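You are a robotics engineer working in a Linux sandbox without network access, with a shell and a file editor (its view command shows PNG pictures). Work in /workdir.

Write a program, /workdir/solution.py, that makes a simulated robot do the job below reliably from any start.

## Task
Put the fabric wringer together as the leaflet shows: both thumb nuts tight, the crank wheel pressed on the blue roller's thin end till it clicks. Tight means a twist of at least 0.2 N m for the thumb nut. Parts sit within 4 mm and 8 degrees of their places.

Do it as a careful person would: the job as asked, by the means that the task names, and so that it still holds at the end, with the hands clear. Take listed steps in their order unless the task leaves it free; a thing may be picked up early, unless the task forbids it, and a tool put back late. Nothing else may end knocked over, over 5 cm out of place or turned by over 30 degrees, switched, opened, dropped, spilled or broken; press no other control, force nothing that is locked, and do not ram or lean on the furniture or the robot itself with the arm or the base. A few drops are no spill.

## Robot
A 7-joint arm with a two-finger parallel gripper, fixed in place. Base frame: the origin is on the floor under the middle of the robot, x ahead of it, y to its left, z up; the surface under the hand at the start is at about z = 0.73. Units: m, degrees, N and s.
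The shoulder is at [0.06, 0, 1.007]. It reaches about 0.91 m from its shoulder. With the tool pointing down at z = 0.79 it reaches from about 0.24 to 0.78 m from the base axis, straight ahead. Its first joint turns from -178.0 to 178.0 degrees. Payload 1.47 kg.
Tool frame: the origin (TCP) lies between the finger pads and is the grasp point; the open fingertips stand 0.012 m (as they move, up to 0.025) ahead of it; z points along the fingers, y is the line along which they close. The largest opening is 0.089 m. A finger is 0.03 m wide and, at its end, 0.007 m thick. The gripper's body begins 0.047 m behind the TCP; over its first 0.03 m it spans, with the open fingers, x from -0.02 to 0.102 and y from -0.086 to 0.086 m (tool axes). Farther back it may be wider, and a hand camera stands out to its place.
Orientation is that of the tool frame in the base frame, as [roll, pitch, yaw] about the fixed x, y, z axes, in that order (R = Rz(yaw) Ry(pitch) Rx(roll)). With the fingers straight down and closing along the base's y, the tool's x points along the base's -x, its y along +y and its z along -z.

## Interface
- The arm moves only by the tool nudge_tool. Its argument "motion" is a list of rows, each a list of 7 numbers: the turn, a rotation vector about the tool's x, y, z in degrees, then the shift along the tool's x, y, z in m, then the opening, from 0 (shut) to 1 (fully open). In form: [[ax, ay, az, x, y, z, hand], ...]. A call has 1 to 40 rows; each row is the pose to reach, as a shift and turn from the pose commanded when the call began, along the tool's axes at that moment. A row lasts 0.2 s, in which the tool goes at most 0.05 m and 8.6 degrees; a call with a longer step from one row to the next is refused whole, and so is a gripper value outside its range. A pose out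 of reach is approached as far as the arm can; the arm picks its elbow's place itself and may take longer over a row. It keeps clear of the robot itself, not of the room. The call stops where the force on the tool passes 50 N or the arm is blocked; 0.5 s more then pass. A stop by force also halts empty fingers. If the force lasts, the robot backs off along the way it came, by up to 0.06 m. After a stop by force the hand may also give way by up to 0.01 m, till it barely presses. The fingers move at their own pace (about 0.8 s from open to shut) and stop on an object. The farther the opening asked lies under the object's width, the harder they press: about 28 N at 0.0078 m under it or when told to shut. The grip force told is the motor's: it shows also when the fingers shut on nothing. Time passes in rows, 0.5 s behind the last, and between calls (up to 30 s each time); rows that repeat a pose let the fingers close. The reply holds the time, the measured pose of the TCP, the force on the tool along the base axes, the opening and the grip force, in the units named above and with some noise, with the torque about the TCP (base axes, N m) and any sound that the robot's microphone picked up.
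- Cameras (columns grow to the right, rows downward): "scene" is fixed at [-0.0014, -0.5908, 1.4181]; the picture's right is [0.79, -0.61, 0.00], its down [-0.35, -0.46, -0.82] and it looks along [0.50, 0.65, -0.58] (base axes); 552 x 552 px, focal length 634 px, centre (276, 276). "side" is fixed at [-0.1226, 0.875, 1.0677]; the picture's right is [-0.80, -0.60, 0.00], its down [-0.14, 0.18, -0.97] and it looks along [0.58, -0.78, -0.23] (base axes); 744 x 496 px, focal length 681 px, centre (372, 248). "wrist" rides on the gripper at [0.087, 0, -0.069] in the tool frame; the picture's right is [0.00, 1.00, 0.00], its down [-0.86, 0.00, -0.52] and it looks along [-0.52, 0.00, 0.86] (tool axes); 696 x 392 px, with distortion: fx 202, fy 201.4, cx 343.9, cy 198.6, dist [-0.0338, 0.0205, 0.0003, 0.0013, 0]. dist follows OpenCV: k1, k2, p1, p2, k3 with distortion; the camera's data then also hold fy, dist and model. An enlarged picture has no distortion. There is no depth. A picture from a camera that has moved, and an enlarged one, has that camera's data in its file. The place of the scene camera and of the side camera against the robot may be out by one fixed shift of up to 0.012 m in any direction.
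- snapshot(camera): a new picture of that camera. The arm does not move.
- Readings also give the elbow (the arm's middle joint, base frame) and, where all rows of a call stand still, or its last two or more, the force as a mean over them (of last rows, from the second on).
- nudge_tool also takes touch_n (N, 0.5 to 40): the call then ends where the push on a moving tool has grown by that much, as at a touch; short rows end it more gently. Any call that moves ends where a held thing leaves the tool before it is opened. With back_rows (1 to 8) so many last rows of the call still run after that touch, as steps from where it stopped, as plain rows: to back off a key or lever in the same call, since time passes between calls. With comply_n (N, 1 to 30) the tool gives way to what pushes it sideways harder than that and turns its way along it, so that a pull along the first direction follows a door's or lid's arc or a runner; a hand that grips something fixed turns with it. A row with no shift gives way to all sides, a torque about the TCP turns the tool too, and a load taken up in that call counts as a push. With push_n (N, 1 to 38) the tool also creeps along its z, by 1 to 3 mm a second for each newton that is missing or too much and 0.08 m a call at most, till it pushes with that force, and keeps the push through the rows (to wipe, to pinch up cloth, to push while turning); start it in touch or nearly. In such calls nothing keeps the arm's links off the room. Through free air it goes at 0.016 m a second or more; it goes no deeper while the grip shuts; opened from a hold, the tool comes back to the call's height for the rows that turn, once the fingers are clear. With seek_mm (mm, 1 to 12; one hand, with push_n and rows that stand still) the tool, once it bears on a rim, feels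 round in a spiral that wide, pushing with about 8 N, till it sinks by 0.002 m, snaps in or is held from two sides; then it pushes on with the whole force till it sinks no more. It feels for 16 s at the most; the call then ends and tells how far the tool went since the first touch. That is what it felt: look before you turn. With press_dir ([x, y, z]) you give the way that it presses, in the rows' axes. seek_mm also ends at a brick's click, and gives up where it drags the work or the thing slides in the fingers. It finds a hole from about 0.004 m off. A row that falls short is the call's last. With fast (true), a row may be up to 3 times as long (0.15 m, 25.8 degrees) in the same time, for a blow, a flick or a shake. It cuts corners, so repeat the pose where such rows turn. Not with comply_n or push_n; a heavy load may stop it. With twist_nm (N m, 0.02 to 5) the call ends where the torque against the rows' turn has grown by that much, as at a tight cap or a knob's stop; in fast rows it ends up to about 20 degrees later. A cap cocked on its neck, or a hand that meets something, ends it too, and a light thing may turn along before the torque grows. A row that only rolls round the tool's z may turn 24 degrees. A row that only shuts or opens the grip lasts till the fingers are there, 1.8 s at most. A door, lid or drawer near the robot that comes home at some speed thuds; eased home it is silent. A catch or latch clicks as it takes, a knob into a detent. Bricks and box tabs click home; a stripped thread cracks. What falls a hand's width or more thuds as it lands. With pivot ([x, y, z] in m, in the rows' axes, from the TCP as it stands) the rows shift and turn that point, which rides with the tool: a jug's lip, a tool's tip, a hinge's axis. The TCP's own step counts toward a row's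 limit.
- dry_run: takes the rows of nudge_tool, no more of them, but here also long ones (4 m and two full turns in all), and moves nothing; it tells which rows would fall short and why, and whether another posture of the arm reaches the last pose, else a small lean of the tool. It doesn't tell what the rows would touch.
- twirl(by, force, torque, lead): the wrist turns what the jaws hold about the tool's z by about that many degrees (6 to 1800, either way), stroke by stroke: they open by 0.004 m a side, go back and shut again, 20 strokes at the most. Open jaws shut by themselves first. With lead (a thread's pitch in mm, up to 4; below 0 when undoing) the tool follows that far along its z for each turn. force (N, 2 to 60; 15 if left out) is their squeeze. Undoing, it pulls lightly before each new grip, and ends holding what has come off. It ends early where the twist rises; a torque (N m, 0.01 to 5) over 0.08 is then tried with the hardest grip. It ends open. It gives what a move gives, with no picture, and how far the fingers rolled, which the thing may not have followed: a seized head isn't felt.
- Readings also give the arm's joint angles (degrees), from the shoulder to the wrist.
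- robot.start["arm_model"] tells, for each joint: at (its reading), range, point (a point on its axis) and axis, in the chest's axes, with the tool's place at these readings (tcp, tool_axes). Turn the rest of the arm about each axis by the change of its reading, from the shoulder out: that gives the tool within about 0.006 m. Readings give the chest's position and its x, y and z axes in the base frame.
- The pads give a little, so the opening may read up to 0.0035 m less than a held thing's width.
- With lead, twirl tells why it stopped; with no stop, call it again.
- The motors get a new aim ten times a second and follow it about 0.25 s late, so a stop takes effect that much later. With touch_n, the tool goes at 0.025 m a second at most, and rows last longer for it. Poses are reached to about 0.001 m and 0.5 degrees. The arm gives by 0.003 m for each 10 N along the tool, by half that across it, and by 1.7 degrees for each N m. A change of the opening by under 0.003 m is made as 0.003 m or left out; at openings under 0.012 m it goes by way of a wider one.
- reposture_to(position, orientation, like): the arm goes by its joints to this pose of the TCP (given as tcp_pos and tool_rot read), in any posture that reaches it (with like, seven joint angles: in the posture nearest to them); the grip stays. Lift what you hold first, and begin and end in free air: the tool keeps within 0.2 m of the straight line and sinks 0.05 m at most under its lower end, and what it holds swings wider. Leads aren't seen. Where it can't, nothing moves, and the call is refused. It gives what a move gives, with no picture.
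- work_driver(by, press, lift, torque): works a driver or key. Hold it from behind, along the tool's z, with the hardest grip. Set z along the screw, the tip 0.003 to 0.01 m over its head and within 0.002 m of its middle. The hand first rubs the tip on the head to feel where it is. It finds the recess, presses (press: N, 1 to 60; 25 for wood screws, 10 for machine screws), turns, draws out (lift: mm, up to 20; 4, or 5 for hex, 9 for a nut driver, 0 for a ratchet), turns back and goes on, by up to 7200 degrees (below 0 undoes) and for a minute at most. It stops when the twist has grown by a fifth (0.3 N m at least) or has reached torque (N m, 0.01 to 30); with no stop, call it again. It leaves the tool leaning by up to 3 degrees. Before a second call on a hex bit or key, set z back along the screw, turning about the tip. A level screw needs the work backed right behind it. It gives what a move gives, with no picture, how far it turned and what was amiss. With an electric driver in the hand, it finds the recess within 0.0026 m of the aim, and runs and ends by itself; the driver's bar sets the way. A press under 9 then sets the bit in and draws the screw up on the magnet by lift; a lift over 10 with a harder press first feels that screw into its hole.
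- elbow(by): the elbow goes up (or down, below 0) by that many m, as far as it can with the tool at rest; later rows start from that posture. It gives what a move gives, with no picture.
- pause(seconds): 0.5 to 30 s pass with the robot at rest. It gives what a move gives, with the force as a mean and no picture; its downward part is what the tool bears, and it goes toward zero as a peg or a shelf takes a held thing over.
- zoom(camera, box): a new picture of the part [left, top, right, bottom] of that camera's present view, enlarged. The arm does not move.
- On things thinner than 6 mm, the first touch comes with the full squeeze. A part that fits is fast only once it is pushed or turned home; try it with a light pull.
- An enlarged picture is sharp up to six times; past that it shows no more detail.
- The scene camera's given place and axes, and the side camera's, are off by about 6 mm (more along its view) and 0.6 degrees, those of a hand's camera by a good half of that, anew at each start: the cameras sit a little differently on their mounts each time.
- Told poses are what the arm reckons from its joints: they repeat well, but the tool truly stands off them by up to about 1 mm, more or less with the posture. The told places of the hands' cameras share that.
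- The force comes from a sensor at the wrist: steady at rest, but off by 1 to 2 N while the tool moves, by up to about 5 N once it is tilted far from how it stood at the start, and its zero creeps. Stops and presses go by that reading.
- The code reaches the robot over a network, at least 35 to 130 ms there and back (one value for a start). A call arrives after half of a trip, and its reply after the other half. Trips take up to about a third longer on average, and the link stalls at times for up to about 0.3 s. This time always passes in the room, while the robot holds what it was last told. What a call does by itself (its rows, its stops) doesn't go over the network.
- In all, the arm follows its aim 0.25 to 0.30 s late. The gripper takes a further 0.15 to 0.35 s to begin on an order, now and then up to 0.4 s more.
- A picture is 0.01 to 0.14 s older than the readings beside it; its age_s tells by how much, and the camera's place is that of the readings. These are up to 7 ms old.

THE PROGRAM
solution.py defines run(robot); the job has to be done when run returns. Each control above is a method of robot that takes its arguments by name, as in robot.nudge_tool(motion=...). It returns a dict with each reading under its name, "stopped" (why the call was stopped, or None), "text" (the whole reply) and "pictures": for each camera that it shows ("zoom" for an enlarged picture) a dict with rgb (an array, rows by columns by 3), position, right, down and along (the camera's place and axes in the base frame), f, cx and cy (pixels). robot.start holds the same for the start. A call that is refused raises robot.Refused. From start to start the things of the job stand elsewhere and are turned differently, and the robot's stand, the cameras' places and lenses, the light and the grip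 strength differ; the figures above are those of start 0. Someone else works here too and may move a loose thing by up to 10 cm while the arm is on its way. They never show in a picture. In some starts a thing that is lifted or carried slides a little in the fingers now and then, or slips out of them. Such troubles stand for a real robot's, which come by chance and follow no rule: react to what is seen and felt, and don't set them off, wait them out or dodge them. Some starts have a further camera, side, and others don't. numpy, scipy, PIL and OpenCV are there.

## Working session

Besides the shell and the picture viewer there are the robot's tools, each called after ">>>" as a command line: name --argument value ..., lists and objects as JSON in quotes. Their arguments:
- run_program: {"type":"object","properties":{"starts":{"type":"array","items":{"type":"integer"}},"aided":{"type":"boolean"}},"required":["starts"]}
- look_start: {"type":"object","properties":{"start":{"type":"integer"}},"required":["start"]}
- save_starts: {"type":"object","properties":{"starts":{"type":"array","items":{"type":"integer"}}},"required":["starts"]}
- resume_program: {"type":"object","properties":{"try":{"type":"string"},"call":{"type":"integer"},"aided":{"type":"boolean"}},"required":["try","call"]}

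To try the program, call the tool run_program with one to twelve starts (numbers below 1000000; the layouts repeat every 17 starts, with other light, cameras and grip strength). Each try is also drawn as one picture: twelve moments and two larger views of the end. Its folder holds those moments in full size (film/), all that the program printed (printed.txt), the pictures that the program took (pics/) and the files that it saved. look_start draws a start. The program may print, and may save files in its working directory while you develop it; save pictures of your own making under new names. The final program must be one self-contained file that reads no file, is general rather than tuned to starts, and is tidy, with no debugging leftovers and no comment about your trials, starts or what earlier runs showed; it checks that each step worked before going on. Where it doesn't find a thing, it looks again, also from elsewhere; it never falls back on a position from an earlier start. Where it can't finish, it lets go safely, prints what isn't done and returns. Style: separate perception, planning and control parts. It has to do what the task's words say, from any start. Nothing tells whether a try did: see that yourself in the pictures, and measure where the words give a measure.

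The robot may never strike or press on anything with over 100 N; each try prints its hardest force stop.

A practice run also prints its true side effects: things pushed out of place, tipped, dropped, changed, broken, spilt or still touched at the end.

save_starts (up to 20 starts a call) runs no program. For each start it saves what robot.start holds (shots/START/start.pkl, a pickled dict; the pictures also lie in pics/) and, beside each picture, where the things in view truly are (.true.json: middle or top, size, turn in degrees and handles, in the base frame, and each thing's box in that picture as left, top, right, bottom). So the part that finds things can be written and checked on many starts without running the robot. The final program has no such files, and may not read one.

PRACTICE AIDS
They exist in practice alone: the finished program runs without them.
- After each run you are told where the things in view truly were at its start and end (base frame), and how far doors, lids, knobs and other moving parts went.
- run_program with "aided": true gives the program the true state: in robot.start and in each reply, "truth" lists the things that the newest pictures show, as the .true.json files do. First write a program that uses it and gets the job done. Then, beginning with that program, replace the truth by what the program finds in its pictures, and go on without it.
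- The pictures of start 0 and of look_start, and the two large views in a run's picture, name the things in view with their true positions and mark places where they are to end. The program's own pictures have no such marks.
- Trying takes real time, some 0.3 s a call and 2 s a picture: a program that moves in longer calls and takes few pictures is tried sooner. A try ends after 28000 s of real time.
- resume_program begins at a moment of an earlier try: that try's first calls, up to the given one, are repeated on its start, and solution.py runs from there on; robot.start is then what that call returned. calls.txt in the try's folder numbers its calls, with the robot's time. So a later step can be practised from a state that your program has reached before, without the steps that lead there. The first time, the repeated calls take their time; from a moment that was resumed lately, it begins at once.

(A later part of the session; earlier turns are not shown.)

```bash
cd /workdir && cat src/60_scout*
```

```text
# ======================================================================================
# The job
# ======================================================================================

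TABLE_HEIGHT = 0.73


class Scout:
    """Takes the hand camera to where things can be seen, and keeps the bench up to date."""

    # Where to look for parts: how far behind the frame, and how far to its left.
    STATIONS = [(-0.06, -0.27), (-0.08, 0), (-0.06, 0.27), (0.05, 0.15), (0.05, -0.15),
                (-0.22, -0.15), (-0.22, 0.15), (-0.05, 0.5), (-0.05, -0.5)]

    def __init__(self, hand, camera):
        self.hand, self.arm, self.camera = hand, hand.arm, camera
        self.planner, self.bench = hand.planner, hand.planner.bench
        self.shoulder = self.planner.kinematics.shoulder
        self.doubted = []

    def look(self, points):
        return self.camera.look(self.arm.tool, points)

    def look_around(self, centre, radius):
        return self.look(centre + radius * np.array([X, Y, -X, -Y]) @ self.arm.tool[:3, :3].T)

    def look_at_load(self, points=()):
        """A view of the load and the points, the tool's pose, and what may hide the load."""
        tool = self.arm.tool
        view = self.look([*apply(tool, self.hand.load.surroundings(0.012)), *points])
        return view, tool, [self.hand.body(), *self.bench.wringer()]

    def on_bench(self, azimuth, radius):
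        """The point of the mat's plane at that azimuth and distance from the shoulder."""
        return self.shoulder * (1, 1, 0) + radius * turn(Z, azimuth) @ X + self.bench.height * Z

    def stand(self, point, yaw, distance, aside=15, lean=0):
        tool = viewpoint(self.camera, point, yaw, distance, aside, lean)
        self.hand.travel(self.hand.free_pose(tool))

    def screens(self, without=None):
        """All that may hide a part from the hand camera."""
        return [*self.hand.bodies(), *self.bench.wringer(), (ARROW_PATCHES, self.bench.frame),
                *(item.body for item in self.bench.loose if item is not without)]

    # The frame

    def frame_near(self, centre, span):
        """The frame's pose, if it shows around a point from where the hand stands."""
        centre = centre * (1, 1, 0) + self.bench.height * Z
        view = self.look_around(centre + 0.05 * Z, span / 2)
        found = sifted(find(view, [FRAME], centre, span + 0.1, self.hand.bodies()))
        return found[0].pose if found else None

    def find_frame(self):
        """Looks over the table from high up till it has seen the frame."""
        first = heading(self.arm.tool[:3, 3] - self.shoulder)
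        for azimuth in np.clip(first + np.array([0, 45, -45, 90, -90]), -130, 130):
            centre = self.on_bench(azimuth, 0.45)
            self.hand.swing(viewpoint(self.camera, centre, azimuth, 0.46, 20, 15))
            view = self.look_around(centre, 1.0)
            green, table = view.colours["green"], view.colours["table"]
            for spot in colour_spots(view, FRAME, green, table, centre, 1.4)[:2]:
                self.stand(spot, heading(spot - self.shoulder), 0.37, 20, 15)
                frame = self.frame_near(spot, 0.4)
                if frame is not None:
                    return frame
        raise Setback("the frame is nowhere to be seen")

    def calibrate(self, frame):
        """Looks at the frame from three sides, to learn the camera's mount and the frame's pose."""
        looks = []
        for yaw in crosswise(frame) + np.array([75, 0, -75]):
            self.stand(frame[:3, 3], yaw, 0.34, 12)
            view = self.look(Item(FRAME, frame).surroundings(0.02))
            looks.append((view, self.hand.body()))
        frame = self.camera.calibrate(looks, frame)
        if frame is None:
            raise Setback("the frame doesn't show as expected")
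        self.bench.place_frame(frame, frame[2, 3])

    def feel_floor(self):
        """Sets the fingertips down in the frame's middle; returns how high over its base."""
        frame, height = self.bench.frame, BASE_PLATE[5] * MM + fingertip(0.02)
        touch = pose(apply(frame, height * Z), downward(crosswise(frame)))
        self.arm.opening = 0.02
        self.hand.travel(shifted(touch, 0.18 * Z))
        if not (self.arm.feel(shifted(touch, 0.02 * Z), 5)
                or self.arm.feel(shifted(touch, -0.02 * Z), 3, 0.003)):
            raise Setback("the frame isn't where it was seen")
        return self.arm.tool[2, 3] - touch[2, 3]

    def touch_base(self):
        """Feels for the frame's base plate, which tells the height that the pictures leave open."""
        error = self.feel_floor()
        self.hand.move(shifted(self.arm.aim, 0.18 * Z))
        self.camera.lower(-error)
        self.bench.place_frame(self.bench.frame, self.bench.height + error)

    def fit_frame(self, view, guess, spread, reach, added=()):
        """The frame fitted to a view; added are (kind, seat) pairs taken to be fitted too."""
        fitted = [*self.bench.fitted, *added]
        capped = any(kind is BAR for kind, _ in fitted)
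        seen = Item(CAPPED_FRAME if capped else FRAME, self.bench.on_mat(guess))
        for reach in (reach, 2 * MM):
            parts = [(kind.room, seen.pose @ at) for kind, at in fitted if kind is not BAR]
            seen = refine(seen, [view], spread, reach, [[*self.hand.bodies(), *parts]])
        seen.merit += 0.08 * capped
        return seen

    def track_frame(self, view, added=()):
        """Measures the frame's pose anew.  Returns False if it fails to show where it ought to."""
        frame, spread = self.bench.frame, (4, 4, 1, 0, 0, 0.05)
        seen = self.fit_frame(view, frame, spread, 4 * MM, added)
        if seen.share < 0.08:
            return True
        for offset in (Y, -Y, X, -X) if seen.merit < 0.7 else ():
            other = self.fit_frame(view, frame @ pose(2 * MM * offset), spread, 2 * MM, added)
            if other.merit > seen.merit + 0.05:
                seen = other
        if seen.merit > 0.44:
            self.bench.frame = seen.pose
        return seen.merit > 0.44

    def refind_frame(self):
        """Looks for a frame that may have been moved, from one side after another."""
        frame = self.bench.frame
        near = frames_under_bar if self.bench.capped else frames_near
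        for yaw in crosswise(frame) + np.array([0, 35, -35]):
            self.stand(frame[:3, 3], yaw, 0.40, 15, 10)
            view = self.look_around(frame[:3, 3], 0.24)
            seen = max((self.fit_frame(view, guess, (7, 7, 1, 0, 0, 3), 7 * MM)
                        for guess in [frame, *near(view, frame)]), key=lambda i: i.merit)
            if seen.merit > 0.5:
                self.bench.frame = seen.pose
                return
        raise Setback("the frame is nowhere to be seen")

    # The loose parts

    def record(self, found):
        """Adds what has been found to the known parts, with little trust where there was doubt."""
        found = sifted(found)
        for item in found:
            doubts = sum(np.hypot(*(item.middle - other.middle)[:2]) < 0.02
                         for other in self.doubted if other.kind is item.kind)
            if doubts:
                item.merit = 0.4 + (item.merit - 0.4) * 0.2 / doubts
        self.bench.take_in(found)

    def note(self, view, kinds, centre, span):
        """Records the parts that a view shows on the table, the large ones first."""
        for group in ([k for k in kinds if k in LONG_KINDS], [k for k in kinds if k is WHEEL],
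                      [k for k in kinds if k in SMALL_KINDS and k is not WHEEL]):
            known = [*self.hand.bodies(), *self.bench.wringer(),
                     *(i.body for i in self.bench.loose
                       if i.merit > 0.55 and i.kind.solid.radius > 0.035 and i.kind not in group)]
            self.record(find(view, group, centre, span, known))

    def survey(self, kinds, least=0, first=None):
        """Looks down from one station after another till enough parts of these kinds are known."""
        frame, outward = self.bench.frame[:3, 3], self.bench.outward
        stations = list(frame + np.array(self.STATIONS) @ (outward, np.cross(Z, outward)))
        sought = [kind for kind in LONG_KINDS if kind in kinds]
        sought += [kind for kind in SMALL_KINDS if self.bench.wanted(kind)]
        for item in self.bench.loose:
            item.stale = item.kind in sought
        for count, centre in enumerate(stations if first is None else [first, *stations]):
            if count >= least and not any(self.bench.lacks(kind) for kind in kinds):
                return
            yaw = heading(outward + unit((centre - self.shoulder) * (1, 1, 0)) / 2)
            tool = self.planner.within_reach(viewpoint(self.camera, centre, yaw, 0.42, 15, 15),
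                                             self.hand.cloud())
            if tool is not None:
                self.hand.travel(tool)
                self.note(self.look_around(centre, 0.22), sought, centre, 0.8)

    def search_wringer(self, kind):
        """Looks from both sides for a part that has fallen into the wringer or onto it."""
        frame, span = self.bench.frame, 0.3 if kind in SMALL_KINDS else 0.45
        for side in ENDS:
            point = apply(frame, side * 0.04 * Y)
            self.stand(point, crosswise(frame), 0.32, 5)
            view = self.look(Item(FRAME, frame).surroundings(span / 2 - 0.13))
            centres = [frame[:3, 3] * (1, 1, 0) + level * Z for level in self.bench.levels()]
            self.record([item for centre in centres
                         for item in find(view, [kind], centre, span, self.screens(), props=PROPS)
                         if self.bench.bears(item)])

    def search(self, kind):
        """Looks for a part where the hand is, then all over the table, then in the wringer."""
        self.survey([kind], first=self.bench.on_mat(self.arm.tool)[:3, 3])
        if self.bench.lacks(kind):
            self.search_wringer(kind)

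    def doubt(self, item):
        """Forgets a part; whatever is seen in its place again will be trusted less."""
        self.bench.loose.remove(item)
        self.doubted.append(item)

    def share_seen(self, item, tool):
        """How much of an item the wringer leaves to be seen from a pose of the tool."""
        return Sighting.of(self.camera.at(tool), *item.body, screens=self.bench.wringer()).share

    def ranked(self, options):
        """The tool poses of (cost, pose) pairs that the arm reaches, the best first."""
        costs, tools = zip(*options)
        costs = self.planner.efforts(tools, 0.02) / 4 + costs
        return [tools[index] for index in np.argsort(costs) if np.isfinite(costs[index])]

    def beside(self, item, outlook):
        """Tool poses near an outlook that give a second view of an item, the best first."""
        cloud, options = self.hand.cloud(), []
        for offset, cost in ((0.075 * Y, 0), (-0.075 * Y, 0), (-0.08 * X, 0.3)):
            tool = shifted(outlook, outlook[:3, :3] @ offset * (1, 1, 0))
            tool = self.planner.cleared(tool, cloud)
            cost += 2 * gap_between(tool, self.arm.tool)[0] + 4 * (tool - outlook)[2, 3]
            options.append((cost - 3 * self.share_seen(item, tool), tool))
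        return self.ranked(options)

    def confirm(self, item, outlook):
        """Measures a loose part from an outlook and from beside it; forgets it if it's gone."""
        views, screens = [], []
        for tool in [*self.beside(item, outlook)[:1], outlook]:
            self.hand.travel(tool)
            views.append(self.look(item.surroundings(0.025)))
            screens.append(self.screens(item))
        props = PROPS if self.bench.in_frame(item) else ()
        seen = locate(item, views, screens, self.bench.level_under(item), props)
        if seen is None or seen.kind is not item.kind:
            self.doubt(item)
            self.bench.take_in([seen] if seen else [])
            raise Setback("it isn't where it was seen")
        item.pose, item.merit = seen.nearest_likeness(item.pose), max(seen.merit, 0.9)
        item.seen_closely = True
        if item.kind is BAR:
            self.bench.overturned = BAR if shows_underside(item, views, screens) else None
        for other in self.bench.loose:
            if other is not item:
                self.touch_up(other, views[-1])

    def touch_up(self, item, view):
        """Corrects the pose of a loose part that happens to show well in a view."""
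        if view.shows(view.project(item.surroundings(0))).all():
            again = refine(item, [view], (2, 2, 0.5, 0, 0, 4), 3 * MM, [self.screens(item)])
            if again.merit > 0.6 and again.share > 0.7:
                item.pose = again.pose

    def vantages(self, item):
        """Tool poses from which much of a part in or by the wringer shows, the best first."""
        cloud, here, options = self.hand.cloud(), heading(self.arm.tool[:3, 0]), []
        middle = self.bench.frame[:3, 3] * (1, 1, 0) + item.middle * Z
        if item.kind in LONG_KINDS:
            yaws = heading(item.anchor()[:3, 1]) + np.array([0, -25, 25, 180, 155, 205])
            stands = itertools.product(yaws, (0,), (26, 10, -3))
        else:
            stands = itertools.product(here + np.array([0, 90, -90, 180]), (0, 0.7), (15,))
        for yaw, inward, aside in stands:
            point = item.middle + inward * (middle - item.middle)
            tool = self.planner.cleared(viewpoint(self.camera, point, yaw, 0.22, aside), cloud)
            cost = abs(wrap(yaw - here)) / 300 + inward / 10 - aside / 200
            options.append((cost - 2 * self.share_seen(item, tool), tool))
        return self.ranked(options)

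    def inspect(self, item):
        """Measures a loose part from where it shows well."""
        self.confirm(item, [*self.vantages(item), self.arm.aim][0])

    def sight_fitted(self, step):
        """How surely the part of a step shows in its seat, and where else it seems to be caught."""
        kind, seat, looks = step.kind, step.seats[0], []
        for tool in self.vantages(Item(kind, self.bench.frame @ seat))[:3]:
            self.hand.travel(tool)
            view = self.look(Item(kind, self.bench.frame @ seat).surroundings(0.04))
            self.track_frame(view, [(kind, seat)])
            frame, screens = self.bench.frame, [*self.hand.bodies(), *self.bench.wringer()]
            seated = recognise(Item(kind, frame @ seat), view, screens, step.play)
            amiss = max((recognise(Item(kind, frame @ at), view, screens, (2, 2, 1.5, 3, 3, 3))
                         for at in step.mishaps()), key=lambda item: item.merit)
            looks.append((seated, amiss))
            lead = sum(seated.merit + 0.12 - amiss.merit for seated, amiss in looks)
            if seated.merit > 0.6 and lead > 0:
                break
        seated, amiss = (max(items, key=lambda item: item.merit) for items in zip(*looks))
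        return seated.merit, amiss if lead < 0 and amiss.merit > 0.55 else None
```

```bash
cd /workdir && cat src/70_job*
```

```text
class Assembly:
    """Fits the parts one by one, checks each, and tries again after a setback."""

    TRIES = 9
    OFFSETS = np.array([(0, 0), (0, 0), (0, 1), (0, -1), (1, 0), (-1, 0)]) * 2 * MM
    ASIDE = 0.085  # a wide part hides the frame from the hand camera unless it is held this far off
    THREAD, PITCH, TIGHT = 6 * MM, 1 * MM, 0.35
    PAN_FLOOR = 4 * MM

    def __init__(self, robot):
        self.arm = Arm(robot)
        self.bench = Bench(TABLE_HEIGHT)
        camera = HandCamera(robot, self.arm.tool)
        self.planner = Planner(Kinematics(robot.start), self.bench, camera.told[:3, 3])
        self.hand = Hand(self.arm, self.planner)
        self.scout = Scout(self.hand, camera)
        self.plan, self.hold, self.origin = None, None, None
        self.aims, self.attempt, self.frame_checked, self.fallen_in = [], 0, False, False
        self.home = None

    def persist(self, name, action):
        """Does a thing, anew after each setback.  Returns whether it has worked in the end."""
        for self.attempt in range(1, self.TRIES + 1):
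            try:
                if self.attempt > 1:
                    self.hand.rise()
                action()
                return True
            except (Setback, self.arm.robot.Refused) as setback:
                print(f"{name}: {setback}")
                self.take_note(setback)
        return False

    def take_note(self, setback):
        """Notes that the hand has lost its part, or else the pose at which it has failed."""
        load = self.hand.load
        if load and (isinstance(setback, Dropped) or self.arm.width < load.kind.across / 2):
            self.fallen_in = self.bench.in_frame(Item(load.kind, self.arm.tool @ load.pose))
            self.hand.load = self.bench.overturned = None
        else:
            self.planner.spurned += self.aims
        self.aims = []

    def get_ready(self):
        self.scout.calibrate(self.scout.find_frame())
        self.scout.touch_base()
        self.scout.survey(LONG_KINDS + SMALL_KINDS, least=3)
        self.bench.note_layout()

    # Taking and setting down

    def approach(self, item, plan):
        """Hovers over a part and looks.  Returns whether the plan still suits what it sees."""
        self.arm.opening = plan.opening
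        outlook = self.hand.free_pose(hovering(plan.pick))
        if item.kind in SMALL_KINDS and self.planner.hidden(item, outlook):
            outlook = [*self.scout.vantages(item), outlook][0]
        before, overturned = item.pose, self.bench.overturned
        self.scout.confirm(item, outlook)
        distance, angle = gap_between(before, item.pose)
        plan.pick = item.pose @ inverse(before) @ plan.pick
        return (distance < 8 * MM and angle < 7 and self.bench.overturned is overturned
                and self.planner.suits(item, plan))

    def take(self, item, planning):
        """Picks a part up as a planning function says.  Returns whether there was a way."""
        for _ in range(4):
            plan = planning(item)
            if plan is None:
                return False
            self.aims = [plan.pick]
            if self.approach(item, plan):
                self.plan = plan
                if self.origin is None or not self.bench.in_frame(item):
                    self.origin = plan.pick @ inverse(plan.grip.pose)
                self.hand.grip(item, plan)
                self.hold = Hold(self.hand.load, *self.scout.look_at_load())
                self.hand.load = self.hold.load
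                if self.hold.looks[1].merit < 0.4 and self.attempt <= 3:
                    self.bench.loose.append(item)
                    self.hand.let_go()
                    raise Setback("it doesn't lie in the fingers as it should")
                self.hand.move(shifted(self.arm.aim, 0.02 * Z), stride=0.007)
                return True
        raise Setback("the part doesn't keep still")

    def set_down(self, goal):
        """Puts the part that is in the fingers down at a pose on the mat."""
        above = shifted(goal @ inverse(self.hand.load.pose), 0.04 * Z)
        self.hand.travel(self.hand.free_pose(above))
        self.hand.load, _ = self.hold.review(*self.scout.look_at_load())
        tool = goal @ inverse(self.hand.load.pose)
        self.hand.move(shifted(tool, (self.arm.aim[2, 3] - tool[2, 3]) * Z))
        if not self.arm.feel(shifted(tool, 0.012 * Z), 4):
            self.arm.feel(shifted(tool, -6 * MM * Z), 3, 0.002)
        self.bench.loose.append(Item(self.hand.load.kind, goal))
        self.hand.let_go()

    def turn_over(self):
        """Lays the flat part that the fingers hold by one end down on its other face."""
        kind = self.hand.load.kind
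        goal = self.planner.plan_somersault(Item(kind, self.plan.goal))
        if goal is None:
            raise Setback("there is no room to turn it over")
        arc = somersault(kind, goal)
        self.aims = arc[:1]
        self.hand.travel(self.hand.free_pose(arc[0]))
        if not self.arm.reaches(arc):
            raise Setback("the arm can't turn it over there")
        self.hand.move(arc[0])
        self.arm.follow(arc, stride=0.01, touch_n=20)
        self.bench.overturned = None
        self.bench.loose.append(Item(kind, goal))
        self.hand.let_go()

    def fetch(self, step):
        """Gets a part for the step into the fingers, held so that it can go into its place."""
        kind = step.kind
        for _ in range(5):
            if not any(item.kind is kind for item in self.bench.loose):
                self.scout.search(kind)
            items = [item for item in self.bench.loose if item.kind is kind]
            if not items:
                raise Setback("it is nowhere to be seen")
            plans = {item: self.planner.plan_fitting(item, step) for item in items}
            item = min(items, key=lambda i: cost_of(plans[i]) - i.merit)
            if kind is WHEEL and (stance := self.planner.plan_turning(item, step)) is not None:
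                self.home = self.bench.frame if self.home is None else self.home
                self.turn_wringer(stance)
                continue
            if not plans[item] and not item.seen_closely:
                self.scout.inspect(item)
            if self.take(item, lambda i: self.planner.plan_fitting(i, step)):
                return
            overturned = kind is self.bench.overturned
            if overturned and self.take(item, self.planner.plan_overturning):
                self.plan.shifting = True
                self.turn_over()
            elif (overturned and self.take(item, self.planner.plan_bringing_out)
                  or kind in SMALL_KINDS and self.take(item, self.planner.plan_shifting)):
                self.plan.shifting = True
                self.set_down(self.plan.goal)
            elif dragging := self.planner.plan_dragging(item):
                self.aims = [dragging[0]]
                self.hand.drag(item, *dragging)
            else:
                self.scout.doubt(item)
                raise Setback("the hand can't get at it")
        raise Setback("it doesn't come to lie so that it can be fitted")

    # Fitting

    def tool_at(self, step, seat, rise):
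        """The tool pose that holds the part that far out from its seat."""
        return self.bench.frame @ shifted(seat, rise * step.way) @ inverse(self.hand.load.pose)

    def rise_of(self, step, seat):
        """How far out from its seat the part in the fingers is."""
        where = inverse(self.bench.frame) @ self.arm.tool @ self.hand.load.pose
        return (where[:3, 3] - seat[:3, 3]) @ step.way

    def watch_load(self, points=()):
        """Takes a picture of the load and the points.  A part that has slid is put back."""
        view, *holding = self.scout.look_at_load(points)
        self.hand.load, slid = self.hold.review(view, *holding)
        if slid and self.attempt <= 3:
            self.aims = []
            self.set_down(self.origin)
            raise Setback("it has slid in the fingers")
        return view

    def sight(self, step, seat):
        """Measures the frame and the part in the fingers in one picture."""
        view = self.watch_load(Item(step.kind, self.bench.frame @ seat).surroundings(0.05))
        if not self.scout.track_frame(view) and not self.frame_checked:
            self.aims = []
            self.set_down(self.origin)
            self.scout.refind_frame()
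            self.frame_checked = True
            raise Setback("the frame didn't show where it was")

    def go_round(self, seat, tool):
        """Carries a small part low and beside the frame till it is abreast of its seat."""
        load, frame = self.hand.load, self.bench.frame
        x, y, _ = apply(inverse(frame) @ self.arm.tool, load.middle)
        held = Item(load.kind, self.arm.tool @ load.pose)
        if not self.bench.in_frame(held) and x / seat[0, 3] < 0.8:
            abreast = apply(frame, (seat[0, 3], math.copysign(self.ASIDE, y), 0.03))
            stop = self.planner.within_reach(shifted(tool, abreast - apply(tool, load.middle)),
                                             self.hand.cloud())
            if stop is not None:
                self.hand.travel(stop)

    def aim_at(self, step, seat):
        """From over the frame: brings the part to just before its entry, with a look or two."""
        load, frame = self.hand.load, self.bench.frame
        start = max(step.entry, self.plan.drop) + 0.012
        near = self.tool_at(step, seat, start)
        lowest = apply(near @ load.pose, load.kind.skin)[:, 2].min()
        lookout = shifted(near, max(0, frame[2, 3] + FRAME.solid.bounds[1, 2] + 0.015 - lowest) * Z)
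        if step.kind is WHEEL:
            lookout = self.tool_at(step, seat, start + 0.025)
        elif step.kind in (BAR, PAN):
            lookout = shifted(lookout, -self.ASIDE * turn(Z, crosswise(frame)) @ X)
        elif step.kind in SMALL_KINDS:
            self.go_round(seat, near)
        self.hand.travel(self.hand.free_pose(lookout))
        self.sight(step, seat)
        near = self.tool_at(step, seat, start)
        over = pose(near[:3, 3] * (1, 1, 0) + self.arm.aim[:3, 3] * Z, self.arm.aim[:3, :3])
        self.hand.move(over, near, stride=0.01)
        if step.kind is BAR:
            self.watch_load()
        elif step.kind is not PAN:
            self.sight(step, seat)

    def line_up(self, step):
        """Chooses the way in for the part in the fingers, and aims.  Returns the seat."""
        plan, goals = self.plan, [self.bench.frame @ seat for seat in step.seats]
        _, goal, drop = self.planner.best_put(None, plan.grip, goals, step.drops)
        if goal is None:
            raise Setback("the hand can't get it to its place")
        plan.goal, plan.drop, self.aims = goal, drop, [shifted(goal @ plan.grip.pose, drop * Z)]
        seat = inverse(self.bench.frame) @ goal
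        self.aim_at(step, seat)
        return seat

    def lower(self, step, seat, rise, newtons=4):
        """Goes straight on till the part is that far out from its seat, or meets something."""
        way = self.bench.frame[:3, :3] @ step.way
        target = shifted(self.arm.aim, (rise - self.rise_of(step, seat)) * way)
        self.arm.feel(target, newtons, 0.003)
        self.mind_grip(step)

    def mind_grip(self, step):
        """Notices that the part has gone, even if the fingers have shut on the frame instead."""
        if self.arm.width < step.kind.across - 5 * MM:
            raise Dropped

    def back_off(self, step, seat, rise):
        way = self.bench.frame[:3, :3] @ step.way
        self.hand.move(shifted(self.arm.aim, (rise - self.rise_of(step, seat)) * way), stride=0.005)

    def ease_in(self, step, seat, rise):
        """Takes the part in to a depth, guided by the edges.  Returns whether it got there."""
        self.lower(step, seat, rise)
        for newtons, seek in step.nudges:
            if self.rise_of(step, seat) > rise + step.slack:
                self.arm.push(self.bench.frame[:3, :3] @ -step.way, newtons, seek)
                self.mind_grip(step)
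        return self.rise_of(step, seat) < rise + step.slack

    def enter(self, step, seat, stop):
        """Gets the part past its entry and on till it is that far out from its seat."""
        across = np.cross(step.way, Y), Y
        for number, offset in enumerate(self.OFFSETS):
            aimed, start = shifted(seat, offset @ across), max(step.entry, stop) + 5 * MM
            if number:
                self.aim_at(step, seat)
            self.hand.move(self.tool_at(step, aimed, start), stride=0.005)
            self.arm.true_up()
            stages = sorted({max(step.entry - 8 * MM - step.slack, stop), stop}, reverse=True)
            if all(self.ease_in(step, seat, rise) for rise in stages):
                return
            self.back_off(step, seat, start)
        self.set_down(self.origin)
        self.frame_checked = False
        raise Setback("it doesn't go into its place")

    def pan_height(self):
        """Feels how much higher the pan's floor is than it ought to be."""
        height = self.scout.feel_floor() - self.PAN_FLOOR
        self.hand.rise()
        return height

    def bed_pan(self, step):
        """Slides a pan that rides on a rib, by the fingertips on its floor, till it drops in."""
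        seat = Item(PAN, self.bench.frame @ step.seats[0])
        pan, radii = copy.copy(seat), [4 * MM, 6 * MM, 4 * MM]
        while 1.2 * MM < (height := self.pan_height()) < 19 * MM:
            self.bench.loose.append(pan)
            self.scout.inspect(pan)
            if height > 9 * MM:
                self.bench.overturned = PAN
                raise Setback("it lies upside down")
            if not radii:
                raise Setback("it stays on a rib")
            self.bench.loose.remove(pan)
            way, radius = (seat.middle - pan.middle) * (1, 1, 0), radii.pop()
            circle = [way + radius * turn(Z, angle) @ unit(way) for angle in range(0, 361, 45)]
            self.scout.feel_floor()
            self.arm.rub(circle, 5)
            self.hand.rise()

    def tighten(self, seat):
        """Turns the nut that sits on its stud down till it is tight."""
        load, self.hand.load, turned = self.hand.load, None, 0
        self.arm.set_opening(NUT.across + 8 * MM)
        for _ in range(5):
            left = max(0, self.THREAD - turned / 360 * self.PITCH)
            place = apply(self.bench.frame @ seat, left * Z + self.plan.grip.pose[:3, 3])
            self.hand.move(pose(place, downward(heading(self.arm.aim[:3, 0]))))
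            rolled, tight = self.arm.twirl(1080, self.PITCH, self.TIGHT)
            turned += rolled
            if tight and turned / 360 * self.PITCH > self.THREAD / 2:
                return
            if tight:
                self.arm.twirl(-turned - 540, -self.PITCH)
                self.arm.set_opening(0)
                self.hand.load = load
                raise Setback("it binds before it is down")
        raise Setback("it doesn't come tight")

    def press_home(self, step, seat):
        """Pushes the wheel along the roller's thin end till it clicks, and evens out the play."""
        for newtons in (4, 6, 8, 10, 13):
            if not self.arm.clicked:
                self.lower(step, seat, -0.016, newtons)
        if not self.arm.clicked:
            self.back_off(step, seat, step.entry + 4 * MM)
            raise Setback("it doesn't click")
        self.back_off(step, seat, 0)

    def leave(self, step, seat):
        """Lets go of a part in its place and gets clear of it; of the wheel, along its axis."""
        part = Item(step.kind, self.bench.frame @ seat)
        self.bench.loose.append(part)
        self.hand.let_go(0.06 * self.bench.frame[:3, 0] if step.kind is WHEEL else None)
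        self.bench.loose.remove(part)

    def check(self, step, fallen_in):
        """Looks whether the part sits in its place; one caught on the way counts as loose."""
        merit, stray = self.scout.sight_fitted(step)
        if merit < 0.35 or stray:
            self.scout.refind_frame()
            merit, stray = self.scout.sight_fitted(step)
        if stray:
            self.bench.loose.append(stray)
            self.scout.inspect(stray)
            seat = self.bench.frame @ step.seats[0]
            distance, angle = gap_between(stray.nearest_likeness(seat), seat)
            if distance > 3 * MM or angle > 7:
                raise Setback("it doesn't sit right")
            self.bench.loose.remove(stray)
        elif merit < 0.5:
            self.scout.survey([step.kind], first=self.bench.frame[:3, 3])
            if merit < 0.35 or fallen_in or not self.bench.lacks(step.kind):
                raise Setback("it isn't in its place")
        self.bench.fitted.append((step.kind, step.seats[0]))
        self.origin, self.frame_checked = None, False

    def put_in(self, step):
        """Brings the part of a step from the table into its place and lets go of it."""
        if self.hand.load and self.attempt % 3 == 0:
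            self.set_down(self.origin)
        elif self.hand.load and self.plan.shifting:
            self.set_down(self.plan.goal)
        if not self.hand.load:
            self.fetch(step)
        seat = self.line_up(step)
        if step.kind is WHEEL:
            self.arm.clicked = False
            self.enter(step, seat, step.entry - 8 * MM)
            self.press_home(step, seat)
        elif step.kind is NUT:
            self.enter(step, seat, self.THREAD)
            self.tighten(seat)
        else:
            self.enter(step, seat, self.plan.drop)
            if self.plan.drop == 0 and step.kind is not PAN:
                self.arm.push(-Z, 5)
        self.leave(step, seat)

    def fit(self, step):
        """Fits and checks a part.  One that fell into the frame or is lost may be in its place."""
        lost = self.attempt == 5 and not self.hand.load and self.bench.lacks(step.kind, beside=True)
        fallen_in, self.fallen_in = self.fallen_in or lost, False
        if not fallen_in or step.kind in (NUT, WHEEL):
            self.put_in(step)
        if step.kind is PAN:
            self.bed_pan(step)
        self.check(step, fallen_in)

    def turn_wringer(self, goal):
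        """Slides the screwed-up wringer round on the mat by its top bar."""
        self.scout.refind_frame()
        handle = self.planner.wringer_handle(goal)
        self.hand.slide(self.bench.frame @ handle, goal @ handle, BAR.across)
        self.bench.frame = self.bench.on_mat(goal)
        self.scout.refind_frame()

    def turn_back(self):
        """Turns the wringer back as it stood, drawn in by the room that the wheel takes."""
        goal = self.home @ pose(-WHEEL_ROOM * X)
        self.turn_wringer(goal)
        distance, angle = gap_between(self.bench.frame, self.home)
        if distance > 0.045 or angle > 15:
            raise Setback("it doesn't stand as before")

    def put_away(self):
        """Sets down what is still in the fingers: where it came from, or else on a free spot."""
        load = self.hand.load
        if load and self.attempt > 1:
            spot = self.bench.free_spots(Item(load.kind, self.origin), self.attempt)[-1]
            self.set_down(shifted(self.origin, (spot - self.origin)[:3, 3] * (1, 1, 0)))
        elif load:
            self.set_down(self.origin)

    def withdraw(self):
        """Takes the hand up and away from everything."""
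        self.hand.rise()
        self.hand.travel(self.hand.free_pose(self.hand.aloft(self.arm.aim)))


def run(robot):
    assembly = Assembly(robot)
    fitted = assembly.bench.fitted
    if assembly.persist("frame", assembly.get_ready):
        for step in LEAFLET:
            if not assembly.persist(step.kind.name, functools.partial(assembly.fit, step)):
                break
    if len(fitted) == len(LEAFLET):
        print("The wringer is assembled.")
    else:
        print("Not fitted:", ", ".join(step.kind.name for step in LEAFLET[len(fitted):]))
    if not assembly.persist("hand", assembly.put_away):
        print("A part is still in the fingers.")
    elif assembly.home is not None and not assembly.persist("wringer", assembly.turn_back):
        print("The wringer isn't turned back.")
    assembly.persist("hand", assembly.withdraw)
```

```bash
cd /workdir && sed -n 1,330p src/42_plan*
```

```text
class Bench:
    """What is known to be on the table."""

    def __init__(self, height):
        self.height, self.frame, self.outward = height, None, X
        self.near, self.far = -np.inf, np.inf
        self.fitted, self.loose, self.fixtures, self.spots, self.berths = [], [], [], [], []
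        self.overturned = None  # the kind of a flat part that is known to lie on its wrong face

    def place_frame(self, frame, height):
        self.height = height
        self.frame = self.on_mat(frame)
        sides = [e * frame[:3, axis] for e in ENDS for axis in (0, 1)]
        self.outward = max(sides, key=lambda side: side @ frame[:3, 3])

    @property
    def capped(self):
        return not self.wanted(BAR)

    def wanted(self, kind):
        """How many parts of a kind are still to be fitted."""
        return sum(s.kind is kind for s in LEAFLET) - sum(k is kind for k, _ in self.fitted)

    def lacks(self, kind, beside=False):
        """Whether fewer parts of a kind are known than wanted: anywhere, or beside the frame."""
        known = [item for item in self.loose if item.kind is kind and item.merit > 0.52]
        return sum(not (beside and self.in_frame(item)) for item in known) < self.wanted(kind)

    def take_in(self, found):
        """Keeps the likeliest of the known and the newly seen parts, as many as are wanted."""
        items = [item for item in sifted(self.loose + found)
                 if self.near < item.middle @ self.outward < self.far]
        self.loose = [item for n, item in enumerate(items)
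                      if sum(i.kind is item.kind for i in items[:n]) < self.wanted(item.kind)]

    def note_layout(self):
        """Learns from the parts as laid out which way the mat runs and where it surely is.

        The long parts lie along the mat, and the leaflet stands behind it.
        """
        anchors = [self.on_mat(i.anchor()) for i in self.loose if i.kind in LONG_KINDS]
        kinds = [i.kind for i in self.loose if i.kind in LONG_KINDS]
        self.fixtures = [(kind.cradle, at) for kind, at in zip(kinds, anchors) if kind.cradle]
        self.berths = [at for kind, at in zip(kinds, anchors) if not kind.cradle]
        if len(anchors) > 2:
            crossings = [at[:3, 1] * np.sign(at[:3, 1] @ self.outward) for at in anchors]
            mat = spin(Z, heading(np.median(crossings, axis=0)))
            low, high = np.percentile(apply(inverse(mat), np.array(anchors)[:, :3, 3]), (0, 100), 0)
            foot = mat @ pose((high[0] + BEHIND, (low[1] + high[1]) / 2, self.height))
            self.outward, self.near, self.far = mat[:3, 0], low[0] - 0.2, high[0] + BEHIND
            self.fixtures.append((STAND, foot @ spin(Y, 30)))
            self.take_in([])
        places = np.array([self.frame[:3, 3], *(i.middle for i in self.loose)])
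        places += 0.2 * (places.mean(axis=0) - places)
        self.spots = [self.on_mat(pose(a + s * (b - a))) for s in (0, 0.25, 0.5)
                      for a, b in itertools.permutations(places, 2)]

    def on_mat(self, where):
        return shifted(where, (self.height - where[2, 3]) * Z)

    def in_frame(self, item):
        middle = apply(inverse(self.frame), item.middle)
        return bool((np.abs(middle[:2]) < FRAME.solid.bounds[1, :2] + 0.01).all())

    def levels(self):
        """The heights at which a part may lie in the wringer: on the frame or on what is in it."""
        tops = [apply(at, kind.skin)[:, 2].max() for kind, at in self.fitted if kind in LONG_KINDS]
        return self.height + np.array([*LEDGES, max(tops, default=LEDGES[0])])

    def bears(self, item):
        """Whether an item seems to lie in the wringer or on it, rather than float above it."""
        return self.in_frame(item) and self.gap(apply(item.pose, item.kind.skin), item) < 4 * MM

    def level_under(self, item):
        """The height of the surface on which an item most likely lies."""
        bottom = apply(item.pose, item.kind.skin)[:, 2].min()
        levels = [self.height, *(self.levels() if self.in_frame(item) else ())]
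        return min(levels, key=lambda level: abs(level - bottom))

    def wringer(self):
        if self.frame is None:
            return []
        return [(FRAME.solid, self.frame), *((k.room, self.frame @ at) for k, at in self.fitted)]

    def bodies(self, without=None):
        return [*self.wringer(), *self.fixtures,
                *((i.kind.room, i.pose) for i in self.loose if i is not without)]

    def sunk(self, item):
        """How far an item reaches below the mat's top, if it lies beside the mat."""
        depth = self.height - apply(item.pose, item.kind.skin)[:, 2].min()
        return depth if depth > 4 * MM else 0.0

    def floor(self, points, item=None):
        """Height of the surface under each point.  Beside the mat it's known only at an item."""
        heights = np.full(len(points), self.height)
        if item is not None and self.sunk(item):
            outline = apply(item.pose, item.kind.skin)
            foot = outline[outline[:, 2] < outline[:, 2].min() + 1.5 * MM]
            heights[points @ self.outward < (foot @ self.outward).max() - MM] -= self.sunk(item)
        return heights

    def gap(self, points, without=None, enough=0.03):
        """How far the points stay from all things on the table, up to a distance that is enough."""
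        low, high = points.min(axis=0) - enough, points.max(axis=0) + enough
        for solid, where in self.bodies(without):
            corners = apply(where, solid.corners)
            if (corners.max(axis=0) > low).all() and (corners.min(axis=0) < high).all():
                local = apply(inverse(where), points)
                near = np.maximum(solid.bounds[0] - local, local - solid.bounds[1]).max(1) < enough
                if near.any():
                    enough = min(enough, solid.distance(local[near]).min())
                    if enough <= 0:
                        break
        return enough

    def room_to_turn(self, goal):
        """Whether the frame meets nothing on the table on its way to another pose."""
        others = [*self.fixtures, *((item.kind.room, item.pose) for item in self.loose)]
        outline, stances = FRAME.skin[::5], between([self.frame, goal], 0.02, 10)[1:]
        return all(solid.distance(apply(inverse(where) @ stance, outline)).min() > 0.01
                   for stance in stances for solid, where in others)

    def free_spots(self, item, count, apart=0.05):
        """Roomy places on the mat, not far from an item."""
        def merit(spot):
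            room = self.gap(spot[None, :3, 3] + 0.02 * Z, item, 0.07)
            from_frame = FRAME.solid.distance(apply(inverse(self.frame), [spot[:3, 3]]))[0]
            return (room + 0.3 * min(from_frame, 0.14) - 0.1 * abs(np.hypot(*spot[:2, 3]) - 0.47)
                    - 0.05 * np.linalg.norm(spot[:3, 3] - item.middle))

        chosen = []
        for spot in sorted(self.spots, key=merit, reverse=True):
            if len(chosen) < count and all(np.linalg.norm(spot - s) > apart for s in chosen):
                chosen.append(spot)
        return chosen

    def free_strips(self, item, run_up=0.0):
        """Poses on the mat with room for a flat part, and for a run-up along its length."""
        spots, ends = np.array(self.spots)[:, :3, 3], item.kind.solid.bounds[:, :1] * X
        strips = [spot @ spin(Z, heading(self.outward) + yaw)
                  for spot in self.free_spots(item, 70, 0.02) for yaw in range(0, 360, 15)]
        strips = [strip for strip in strips if all(np.linalg.norm(spots - end, axis=1).min() < 0.05
                                                   for end in apply(strip, ends))]
        strips += [berth @ like for berth in self.berths for like in item.kind.likenesses]
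        outline = np.vstack([item.kind.skin[::3] - back * X for back in (0, run_up)])
        return [strip for strip in strips if self.gap(apply(strip, outline), item, 0.02) > 0.012]


class Grip:
    """A way to hold a part, as the tool's pose in the part's frame.

    The fingers close along `closing` and point along `down`, leaning by `tilt` degrees about the
    closing line.  The point `centre` of the part lies `depth` behind their tips and `side` toward
    the hand camera.  Lengths in millimetres.
    """

    def __init__(self, width, centre, closing, down, depth, side=0, tilt=0, cost=0.0):
        along = turn(closing, tilt) @ down
        axes = np.array([np.cross(closing, along), closing, along]).T
        held_at = (side * MM, 0, fingertip(width) - depth * MM)
        self.pose = pose(np.array(centre) * MM - axes @ held_at, axes)
        self.width, self.cost = width, cost


def fitting_grips(kind):
    """The grips with which a part can go in.  On a long part, an end lies under the camera."""
    def both_ways(centre, closing, down, choices):
        return [Grip(kind.across, centre, e * closing, down, *choice)
                for e in ENDS for choice in choices]

    if kind is PAN:
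        return both_ways((0, 0, 16), Y, -Z, [(9.5, 18)])
    if kind is BAR:
        return both_ways((0, 0, 12), Y, -Z, [(10, -25)])
    if kind in (BLUE_ROLLER, WHITE_ROLLER):
        return both_ways((0, 0, 0), Y, X, [(9, 18), (5, 18, 0, 0.3)])
    if kind is ROD:
        return both_ways((0, 0, 0), Y, X, [(7, -27), (4, -27, 0, 0.3)])
    if kind is SPRING:
        return both_ways((0, 0, 20), X, -Z, [(5, side, 0, abs(side) / 10) for side in (0, -8, 8)])
    if kind is NUT:
        return both_ways((0, 0, 15), Y, -Z, [(12, 0)])[:1]
    if kind is WHEEL:
        return both_ways((0, 0, 25), Y, -Z, [(11.6, 0, tilt, abs(abs(tilt) - 45) / 50)
                                             for tilt in (-55, -45, -35, 35, 45)])[:5]
    depth = 6.5 if kind is BEARING else 4
    return both_ways((0, 0, 9), X, -Z, [(depth, side, 0, abs(side) / 20) for side in (0, -7, 7)]
                     + [(3, 0, tilt, 1.0) for tilt in (-15, 15)])


def shifting_grips(item, rest, sunk=0.0):
    """The best grips on a small part that keep the fingers off the table now and in a new rest.

    sunk: how far the part now reaches below the surface that the fingers have to clear.
    """
    kind, (down, later) = item.kind, (p[:3, :3].T @ -Z for p in (item.pose, rest))
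    if not kind.round:
        jaws = [(kind.across, X), (0.030, Y)]
    else:
        tipped = [unit(np.cross(Z, d)) for d in (down, later) if abs(d[2]) < 0.97]
        jaws = [(kind.across, c) for c in tipped[:1] or [turn(Z, a) @ X for a in range(0, 180, 30)]]
    skin = kind.solid.skin(MM) / MM
    offsets = np.array(list(itertools.product(range(-20, 21), np.arange(-8, 12.1, 0.5))))
    grips = []
    for (width, axis), e, tilt in itertools.product(jaws, ENDS, TILTS):
        closing = e * axis
        if max(abs(closing @ down), abs(closing @ later)) > 0.2:
            continue
        contact = skin[skin @ closing > (skin @ closing).max() - 0.1]
        contact = contact[::1 + len(contact) // 80]
        centre = contact.mean(axis=0) - closing * (contact @ closing).mean()
        level = unit(down - closing * (closing @ down))
        along = turn(closing, tilt) @ level
        plane = np.array([np.cross(along, closing), along])
        tips = centre + offsets @ plane
        free = np.all([tips @ d + 15 * abs(plane[0] @ d) < (skin @ d).max() - gap
                       for d, gap in ((down, 1.5 + sunk / MM), (later, 1.5))], axis=0)
        within = ((contact - centre) @ plane.T)[None] - offsets[:, None]
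        bite = np.minimum(15 - np.abs(within[..., 0]), -within[..., 1]).clip(0, 3).mean(axis=1) / 3
        costs = 0.3 / (bite + 0.01) + np.abs(offsets[:, 0]) / 30
        costs[~free | (bite <= 0.08)] = np.inf
        for index in {np.where(zone, costs, np.inf).argmin()
                      for zone in (True, offsets[:, 0] > 7, offsets[:, 0] < -7)}:
            if np.isfinite(costs[index]):
                side, depth = offsets[index]
                grips.append(Grip(width, centre, closing, level, depth, side, tilt,
                                  costs[index] + (tilt / 60) ** 2 / 2))
    return grips


def end_grip(kind):
    """The grip for turning a flat part over: with the pads' corners, leaning out past its end."""
    end = (kind.solid.bounds[1, 0] - STUB) / MM
    return Grip(kind.across, (end, 0, 9.5), Y, -Z, depth=5, side=-9, tilt=LEAN_OUT)


def somersault(kind, goal):
    """Tool poses that lay a flat part, held by one end, down on its other face.

    The hand leans the other way, till the part hangs past the vertical.  Then it sets the free
    end on the mat and comes down in an arc, while the part swivels between the pads.  It draws
    that end along a little, so as never to push against it.
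    """
    half, tip = kind.solid.bounds[1, 0], fingertip(kind.across)
    radius, swivel = 2 * half - STUB - 3 * MM, pose((-9 * MM, 0, tip - 5 * MM))
    poses = []
    for angle in np.linspace(15, 90, 10):
        sine, cosine = math.sin(math.radians(angle)), math.cos(math.radians(angle))
        behind = radius * (1 - sine) + 0.03 * (1 - angle / 90)
        place = (half - STUB - behind, 0, radius * cosine + 8 * MM * sine)
        lean = LEAN_BACK * ramp(angle, 60, 23)
        poses.append(goal @ pose(place, downward(0) @ turn(Y, -lean)) @ inverse(swivel))
    return poses


def placings(kind, rest, spots):
    """Poses of a small part that stands in a given way on the spots, turned every way."""
    rest = shifted(rest, -apply(rest, kind.solid.middle) * (1, 1, 0)
                   - Z * apply(rest, kind.skin)[:, 2].min())
    return [spot @ spin(Z, yaw) @ rest for spot in spots for yaw in range(0, 360, 30)]


class Plan:
    """How a part gets from where it lies to a goal: pick and put are poses of the tool."""

    def __init__(self, cost, grip, pick, opening, goal, drop):
        self.cost, self.grip, self.pick, self.opening = cost, grip, pick, opening
        self.goal, self.drop, self.shifting = goal, drop, False


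def cost_of(plan):
    return plan.cost if plan else 100


class Planner:
    """Chooses grips, postures and paths that keep the hand clear of everything."""

    MARGIN = 0.018

    def __init__(self, kinematics, bench, eye):
        self.kinematics, self.bench, self.eye = kinematics, bench, eye
        self.spurned = []

    def efforts(self, tools, lift=0.06):
        """The strain of each tool pose, infinite unless the arm can also rise from it."""
        tools = np.array(tools).reshape(-1, 4, 4)
        efforts = np.full(len(tools), np.inf)
        sane = tools[:, 2, 2] < -0.25
        if sane.any():
            both = np.concatenate([tools[sane], [shifted(t, lift * Z) for t in tools[sane]]])
            efforts[sane] = self.kinematics.postures(both)[1].reshape(2, -1).max(axis=0)
        return efforts

    def aversion(self, tool):
        """A cost for trying again at a pose of the tool at which something went wrong."""
        gaps = [gap_between(tool, other) for other in self.spurned]
        return sum(2.5 for distance, angle in gaps if distance < 0.02 and angle < 8)

    def off_floor(self, tool, width, item=None):
        points = apply(tool, hand_skin(width))
        height = points[:, 2] - self.bench.floor(points, item)
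        return height.min() > 1.2 * MM and height[hand_skin(width)[:, 2] < -0.04].min() > 5 * MM

    def crowding(self, tool, opening, without, least=2.3 * MM):
        """A cost for how near the hand comes to other things, at a pose and just above it."""
        skin = hand_skin(opening)
        fingers, body = (apply(tool, skin[(skin[:, 2] > -0.04) == low]) for low in (True, False))
        gap = min(self.bench.gap(points + rise * Z, without, 0.012 + extra) - extra
                  for points, extra in ((fingers, 0), (body, 3 * MM))
                  for rise in (0, 0.02, 0.05, 0.1))
        return np.inf if gap < least else (1 - gap / 0.012) ** 2

    def hidden(self, item, tool):
        """Whether the wringer stands between the hand camera and an item."""
        eye = apply(tool, self.eye)
        rays = item.surroundings(0) - eye
        short = 1 - 0.01 / np.linalg.norm(rays, axis=1)
        return any((solid.cast(apply(inverse(where), eye), rays @ where[:3, :3])[0] < short).any()
                   for solid, where in self.bench.wringer())

    def best_pick(self, item, grips, likenesses, without):
        """Cost, tool pose and opening of the easiest way to take an item with one of the grips."""
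        picks = [(item.pose @ like @ g.pose, g.width) for like in likenesses for g in grips]
        picks = [(tool, width) for tool, width in picks
                 if tool[2, 2] < -0.45 and self.off_floor(tool, width, item)]
        efforts = self.efforts([tool for tool, _ in picks]) + [self.aversion(p[0]) for p in picks]
        if item.kind.patch is not None:
```

```bash
cd /workdir && grep -n "class Step" -A75 src/4*.py | cut -d- -f2- | sed 's/^[0-9]*-//' | head -120; cat dev/rv.py; cat dev/build.sh; cat dev/ed.py; cat dev/sheet.py; ls runs 2>/dev/null | tail -5; ls | head -30
```

```text
src/42_plan.py:577:class Step:
    """One line of the leaflet: a part and its place in the frame (millimetres).

    entry: how far from its place it first meets the frame.  turns: the ways round in which it
    may go there.  drops: how far above its place it may be let go, the best first.  way: the
    direction from which it comes.  Nudges are the pushes (N) that help it in, each with how far
    around it feels for the way.  Slack is how far short of its place it may seem to stop.
    """

    def __init__(self, kind, place, entry, turns=(UPRIGHT,), drops=(0,), way=Z):
        self.kind, self.entry, self.drops, self.way = kind, entry * MM, np.array(drops) * MM, way
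        self.seats = [pose(np.array(place) * MM) @ t for t in turns]
        self.nudges = [(7, 4 * MM)] if kind in (NUT, WHEEL) else [(6, 0), (9, 0), (12, 0)]
        self.slack = {PAN: 12, ROD: 4.5, BAR: 7, BLUE_ROLLER: 7, WHITE_ROLLER: 7}.get(kind, 2) * MM
        self.play = (1, 1, 0.5, 2, 2, 2) if kind in SMALL_KINDS else (1.2, 0.7, 0.4, 0.3, 0.3, 0.5)

    def mishaps(self):
        """Where the part may have been caught on the way to its seat."""
        seat, middle = self.seats[0], pose(self.kind.solid.middle)
        tilts = (0, 30, -30, 60, -60, 90) if self.kind is SPRING else (0,)
        caught = [shifted(seat @ middle @ spin(X, tilt) @ inverse(middle), rise * self.way)
                  for tilt in tilts for rise in np.arange(0, self.entry + 8 * MM, 4 * MM)
                  if tilt or rise > min(self.slack, 7 * MM)]
        if self.kind is ROD:
            caught += [pose(seat[:3, 3] + (e * 7 * MM, 0, 4 * MM), turn(Y, 2 * e) @ seat[:3, :3])
                       for e in ENDS]
        return caught


RELEASE = 6 * MM
STUB, LEAN_OUT, LEAN_BACK = 20 * MM, 50, 62  # how a flat part is held and swung to turn it over
WHEEL_ROOM = 33 * MM  # how much longer the wringer is with its wheel
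TILTS = (0, -15, 15, -32, 32, -45, 45, -58, 58)
ANY_WAY = [spin(Z, yaw) for yaw in range(0, 360, 30)]
LEAFLET = [
    Step(PAN, (0, 0, 13.3), 5.3),
    *(Step(BEARING, (e * 105, 0, 27.3), 106.7, drops=range(50, 80, 2)) for e in ENDS),
    Step(BLUE_ROLLER, (0, 0, 52.3), 88.7, [LYING]),
    Step(WHITE_ROLLER, (1, 0, 88.3), 52.7, [LYING]),  # pressing the wheel on nudges it back
    *(Step(BLOCK, (e * 105, 0, 95.3), 38.7, drops=(0, 2, 4, 8)) for e in ENDS),
    *(Step(SPRING, (e * 105, 0, 113.3), 20.7, drops=(4.5,)) for e in ENDS),
    Step(BAR, BAR_SEAT[:3, 3] / MM, 26),
    *(Step(NUT, (e * 105, e * 17.5, 146), 14, ANY_WAY) for e in ENDS),
    *(Step(ROD, (0, e * 45.5, 70.5), 11,
           [pose(e * np.clip(20 - lean, 0, 8) / 2 * MM * Y) @ spin(X, -e * lean) @ LYING
            for lean in (40, 35, 30, 25, 20, 15, 13.5, 12, 9, 3)], range(0, 80, 2)) for e in ENDS),
    Step(WHEEL, (120.5, 0, 52.3), 17, [LYING @ way for way in ANY_WAY], way=X),
]
exec(open('/workdir/dev/lib.py').read())
NAMED={k.name:k for k in [FRAME]+LONG_KINDS+SMALL_KINDS}
class Run:
    def __init__(s,name):
        s.d=glob.glob(f'/workdir/runs/{name}')[0]; s.V=pickle.load(open(s.d+'/views.pkl','rb')); s.files=sorted(glob.glob(s.d+'/pics/*_zoom.png'),key=lambda f:int(f.split('/')[-1].split("_")[0]))[-len(s.V):]
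    def view(s,i):
        z=s.V[i]; return View({**z['pic'],'rgb':cv2.imread(s.files[i])[:,:,::-1].copy()},z['mount'],z['balance'])
    def hand(s,i): return hand_solid(round(s.V[i]['width'],4)),s.V[i]['tool']
    def fitted(s,i): return [(NAMED[n].room,s.V[i]['frame']@p) for n,p in s.V[i]['fitted']]
    def load(s,i): z=s.V[i]['load']; return z and Item(NAMED[z[0]],z[1])
def crop(im,v,P,half,size=348):
    c=v.project(P); h=half*v.scale(P); k=size/(2*h)
    return cv2.warpAffine(im,np.array([[k,0,size/2-k*(c[0]-.5)],[0,k,size/2-k*(c[1]-.5)]]),(size,size),flags=cv2.INTER_CUBIC),lambda p:(p-c)*k+size/2
def closeup(v,P,half,sightings,size=348,gain=1.6):
    im,f=crop(np.clip(v.rgb[:,:,::-1]*float(gain),0,255).astype(np.uint8),v,P,half,size)
    for s,col in zip(sightings,[(255,0,255),(0,255,255),(255,255,0)]):
        for p in f(s.trace()[1]): cv2.circle(im,(int(p[0]),int(p[1])),1,col,-1)
    return im
cd /workdir; if [ "$1" = clean ]; then cat src/*.py > solution.py; else cat src/*.py dev/debug.py $1 > solution.py; fi; python -m py_compile solution.py && rm -rf __pycache__
import glob
def sub(prefix,old,new,count=1):
    f=glob.glob(f'/workdir/src/{prefix}*')[0]; s=open(f).read()
    assert s.count(old)>=1,(f,old[:70]); assert count==0 or s.count(old)==count,(f,'count',s.count(old),old[:70])
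    open(f,'w').write(s.replace(old,new))
def redo(prefix,start,end,new):
    """replace from the line starting with start up to (not including) end"""
    f=glob.glob(f'/workdir/src/{prefix}*')[0]; s=open(f).read()
    assert s.count(start)==1,(f,s.count(start),start); i=s.index(start); j=len(s) if end is None else s.index(end,i+1)
    open(f,'w').write(s[:i]+new+s[j:])
import glob,cv2,numpy as np,sys
d='runs/'+sys.argv[1]; t0,t1=float(sys.argv[2]),float(sys.argv[3]); most=int(sys.argv[4]) if len(sys.argv)>4 else 16
calls=[l.split() for l in open(d+'/calls.txt')]
zt=[(float(c[1]),int(c[0])) for c in calls if c[-1]=='zoom']
files=sorted(glob.glob(d+'/pics/*_zoom.png'),key=lambda f:int(f.split('/')[-1].split('_')[0]))
sel=[(t,n,f) for (t,n),f in zip(zt,files[-len(zt):]) if t0<=t<=t1][:most]
tiles=[]
for t,n,f in sel:
    im=cv2.imread(f); im=np.clip(im*1.3,0,255).astype(np.uint8); k=min(348/im.shape[1],196/im.shape[0]); im=cv2.resize(im,None,fx=k,fy=k,interpolation=cv2.INTER_AREA)
    T=np.zeros((196,348,3),np.uint8); T[:im.shape[0],:im.shape[1]]=im[:196,:348]; cv2.putText(T,f'{t:.0f}s #{n}',(4,16),0,.55,(255,0,255),2); tiles.append(T)
while len(tiles)%4: tiles.append(np.zeros((196,348,3),np.uint8))
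cv2.imwrite('dev/sheet.png',np.vstack([np.hstack(tiles[i:i+4]) for i in range(0,len(tiles),4)]))
071_start182
071_start183
071_start184
071_start185
071_start186
dev
pics
runs
shots
solution.py
src
start0
```

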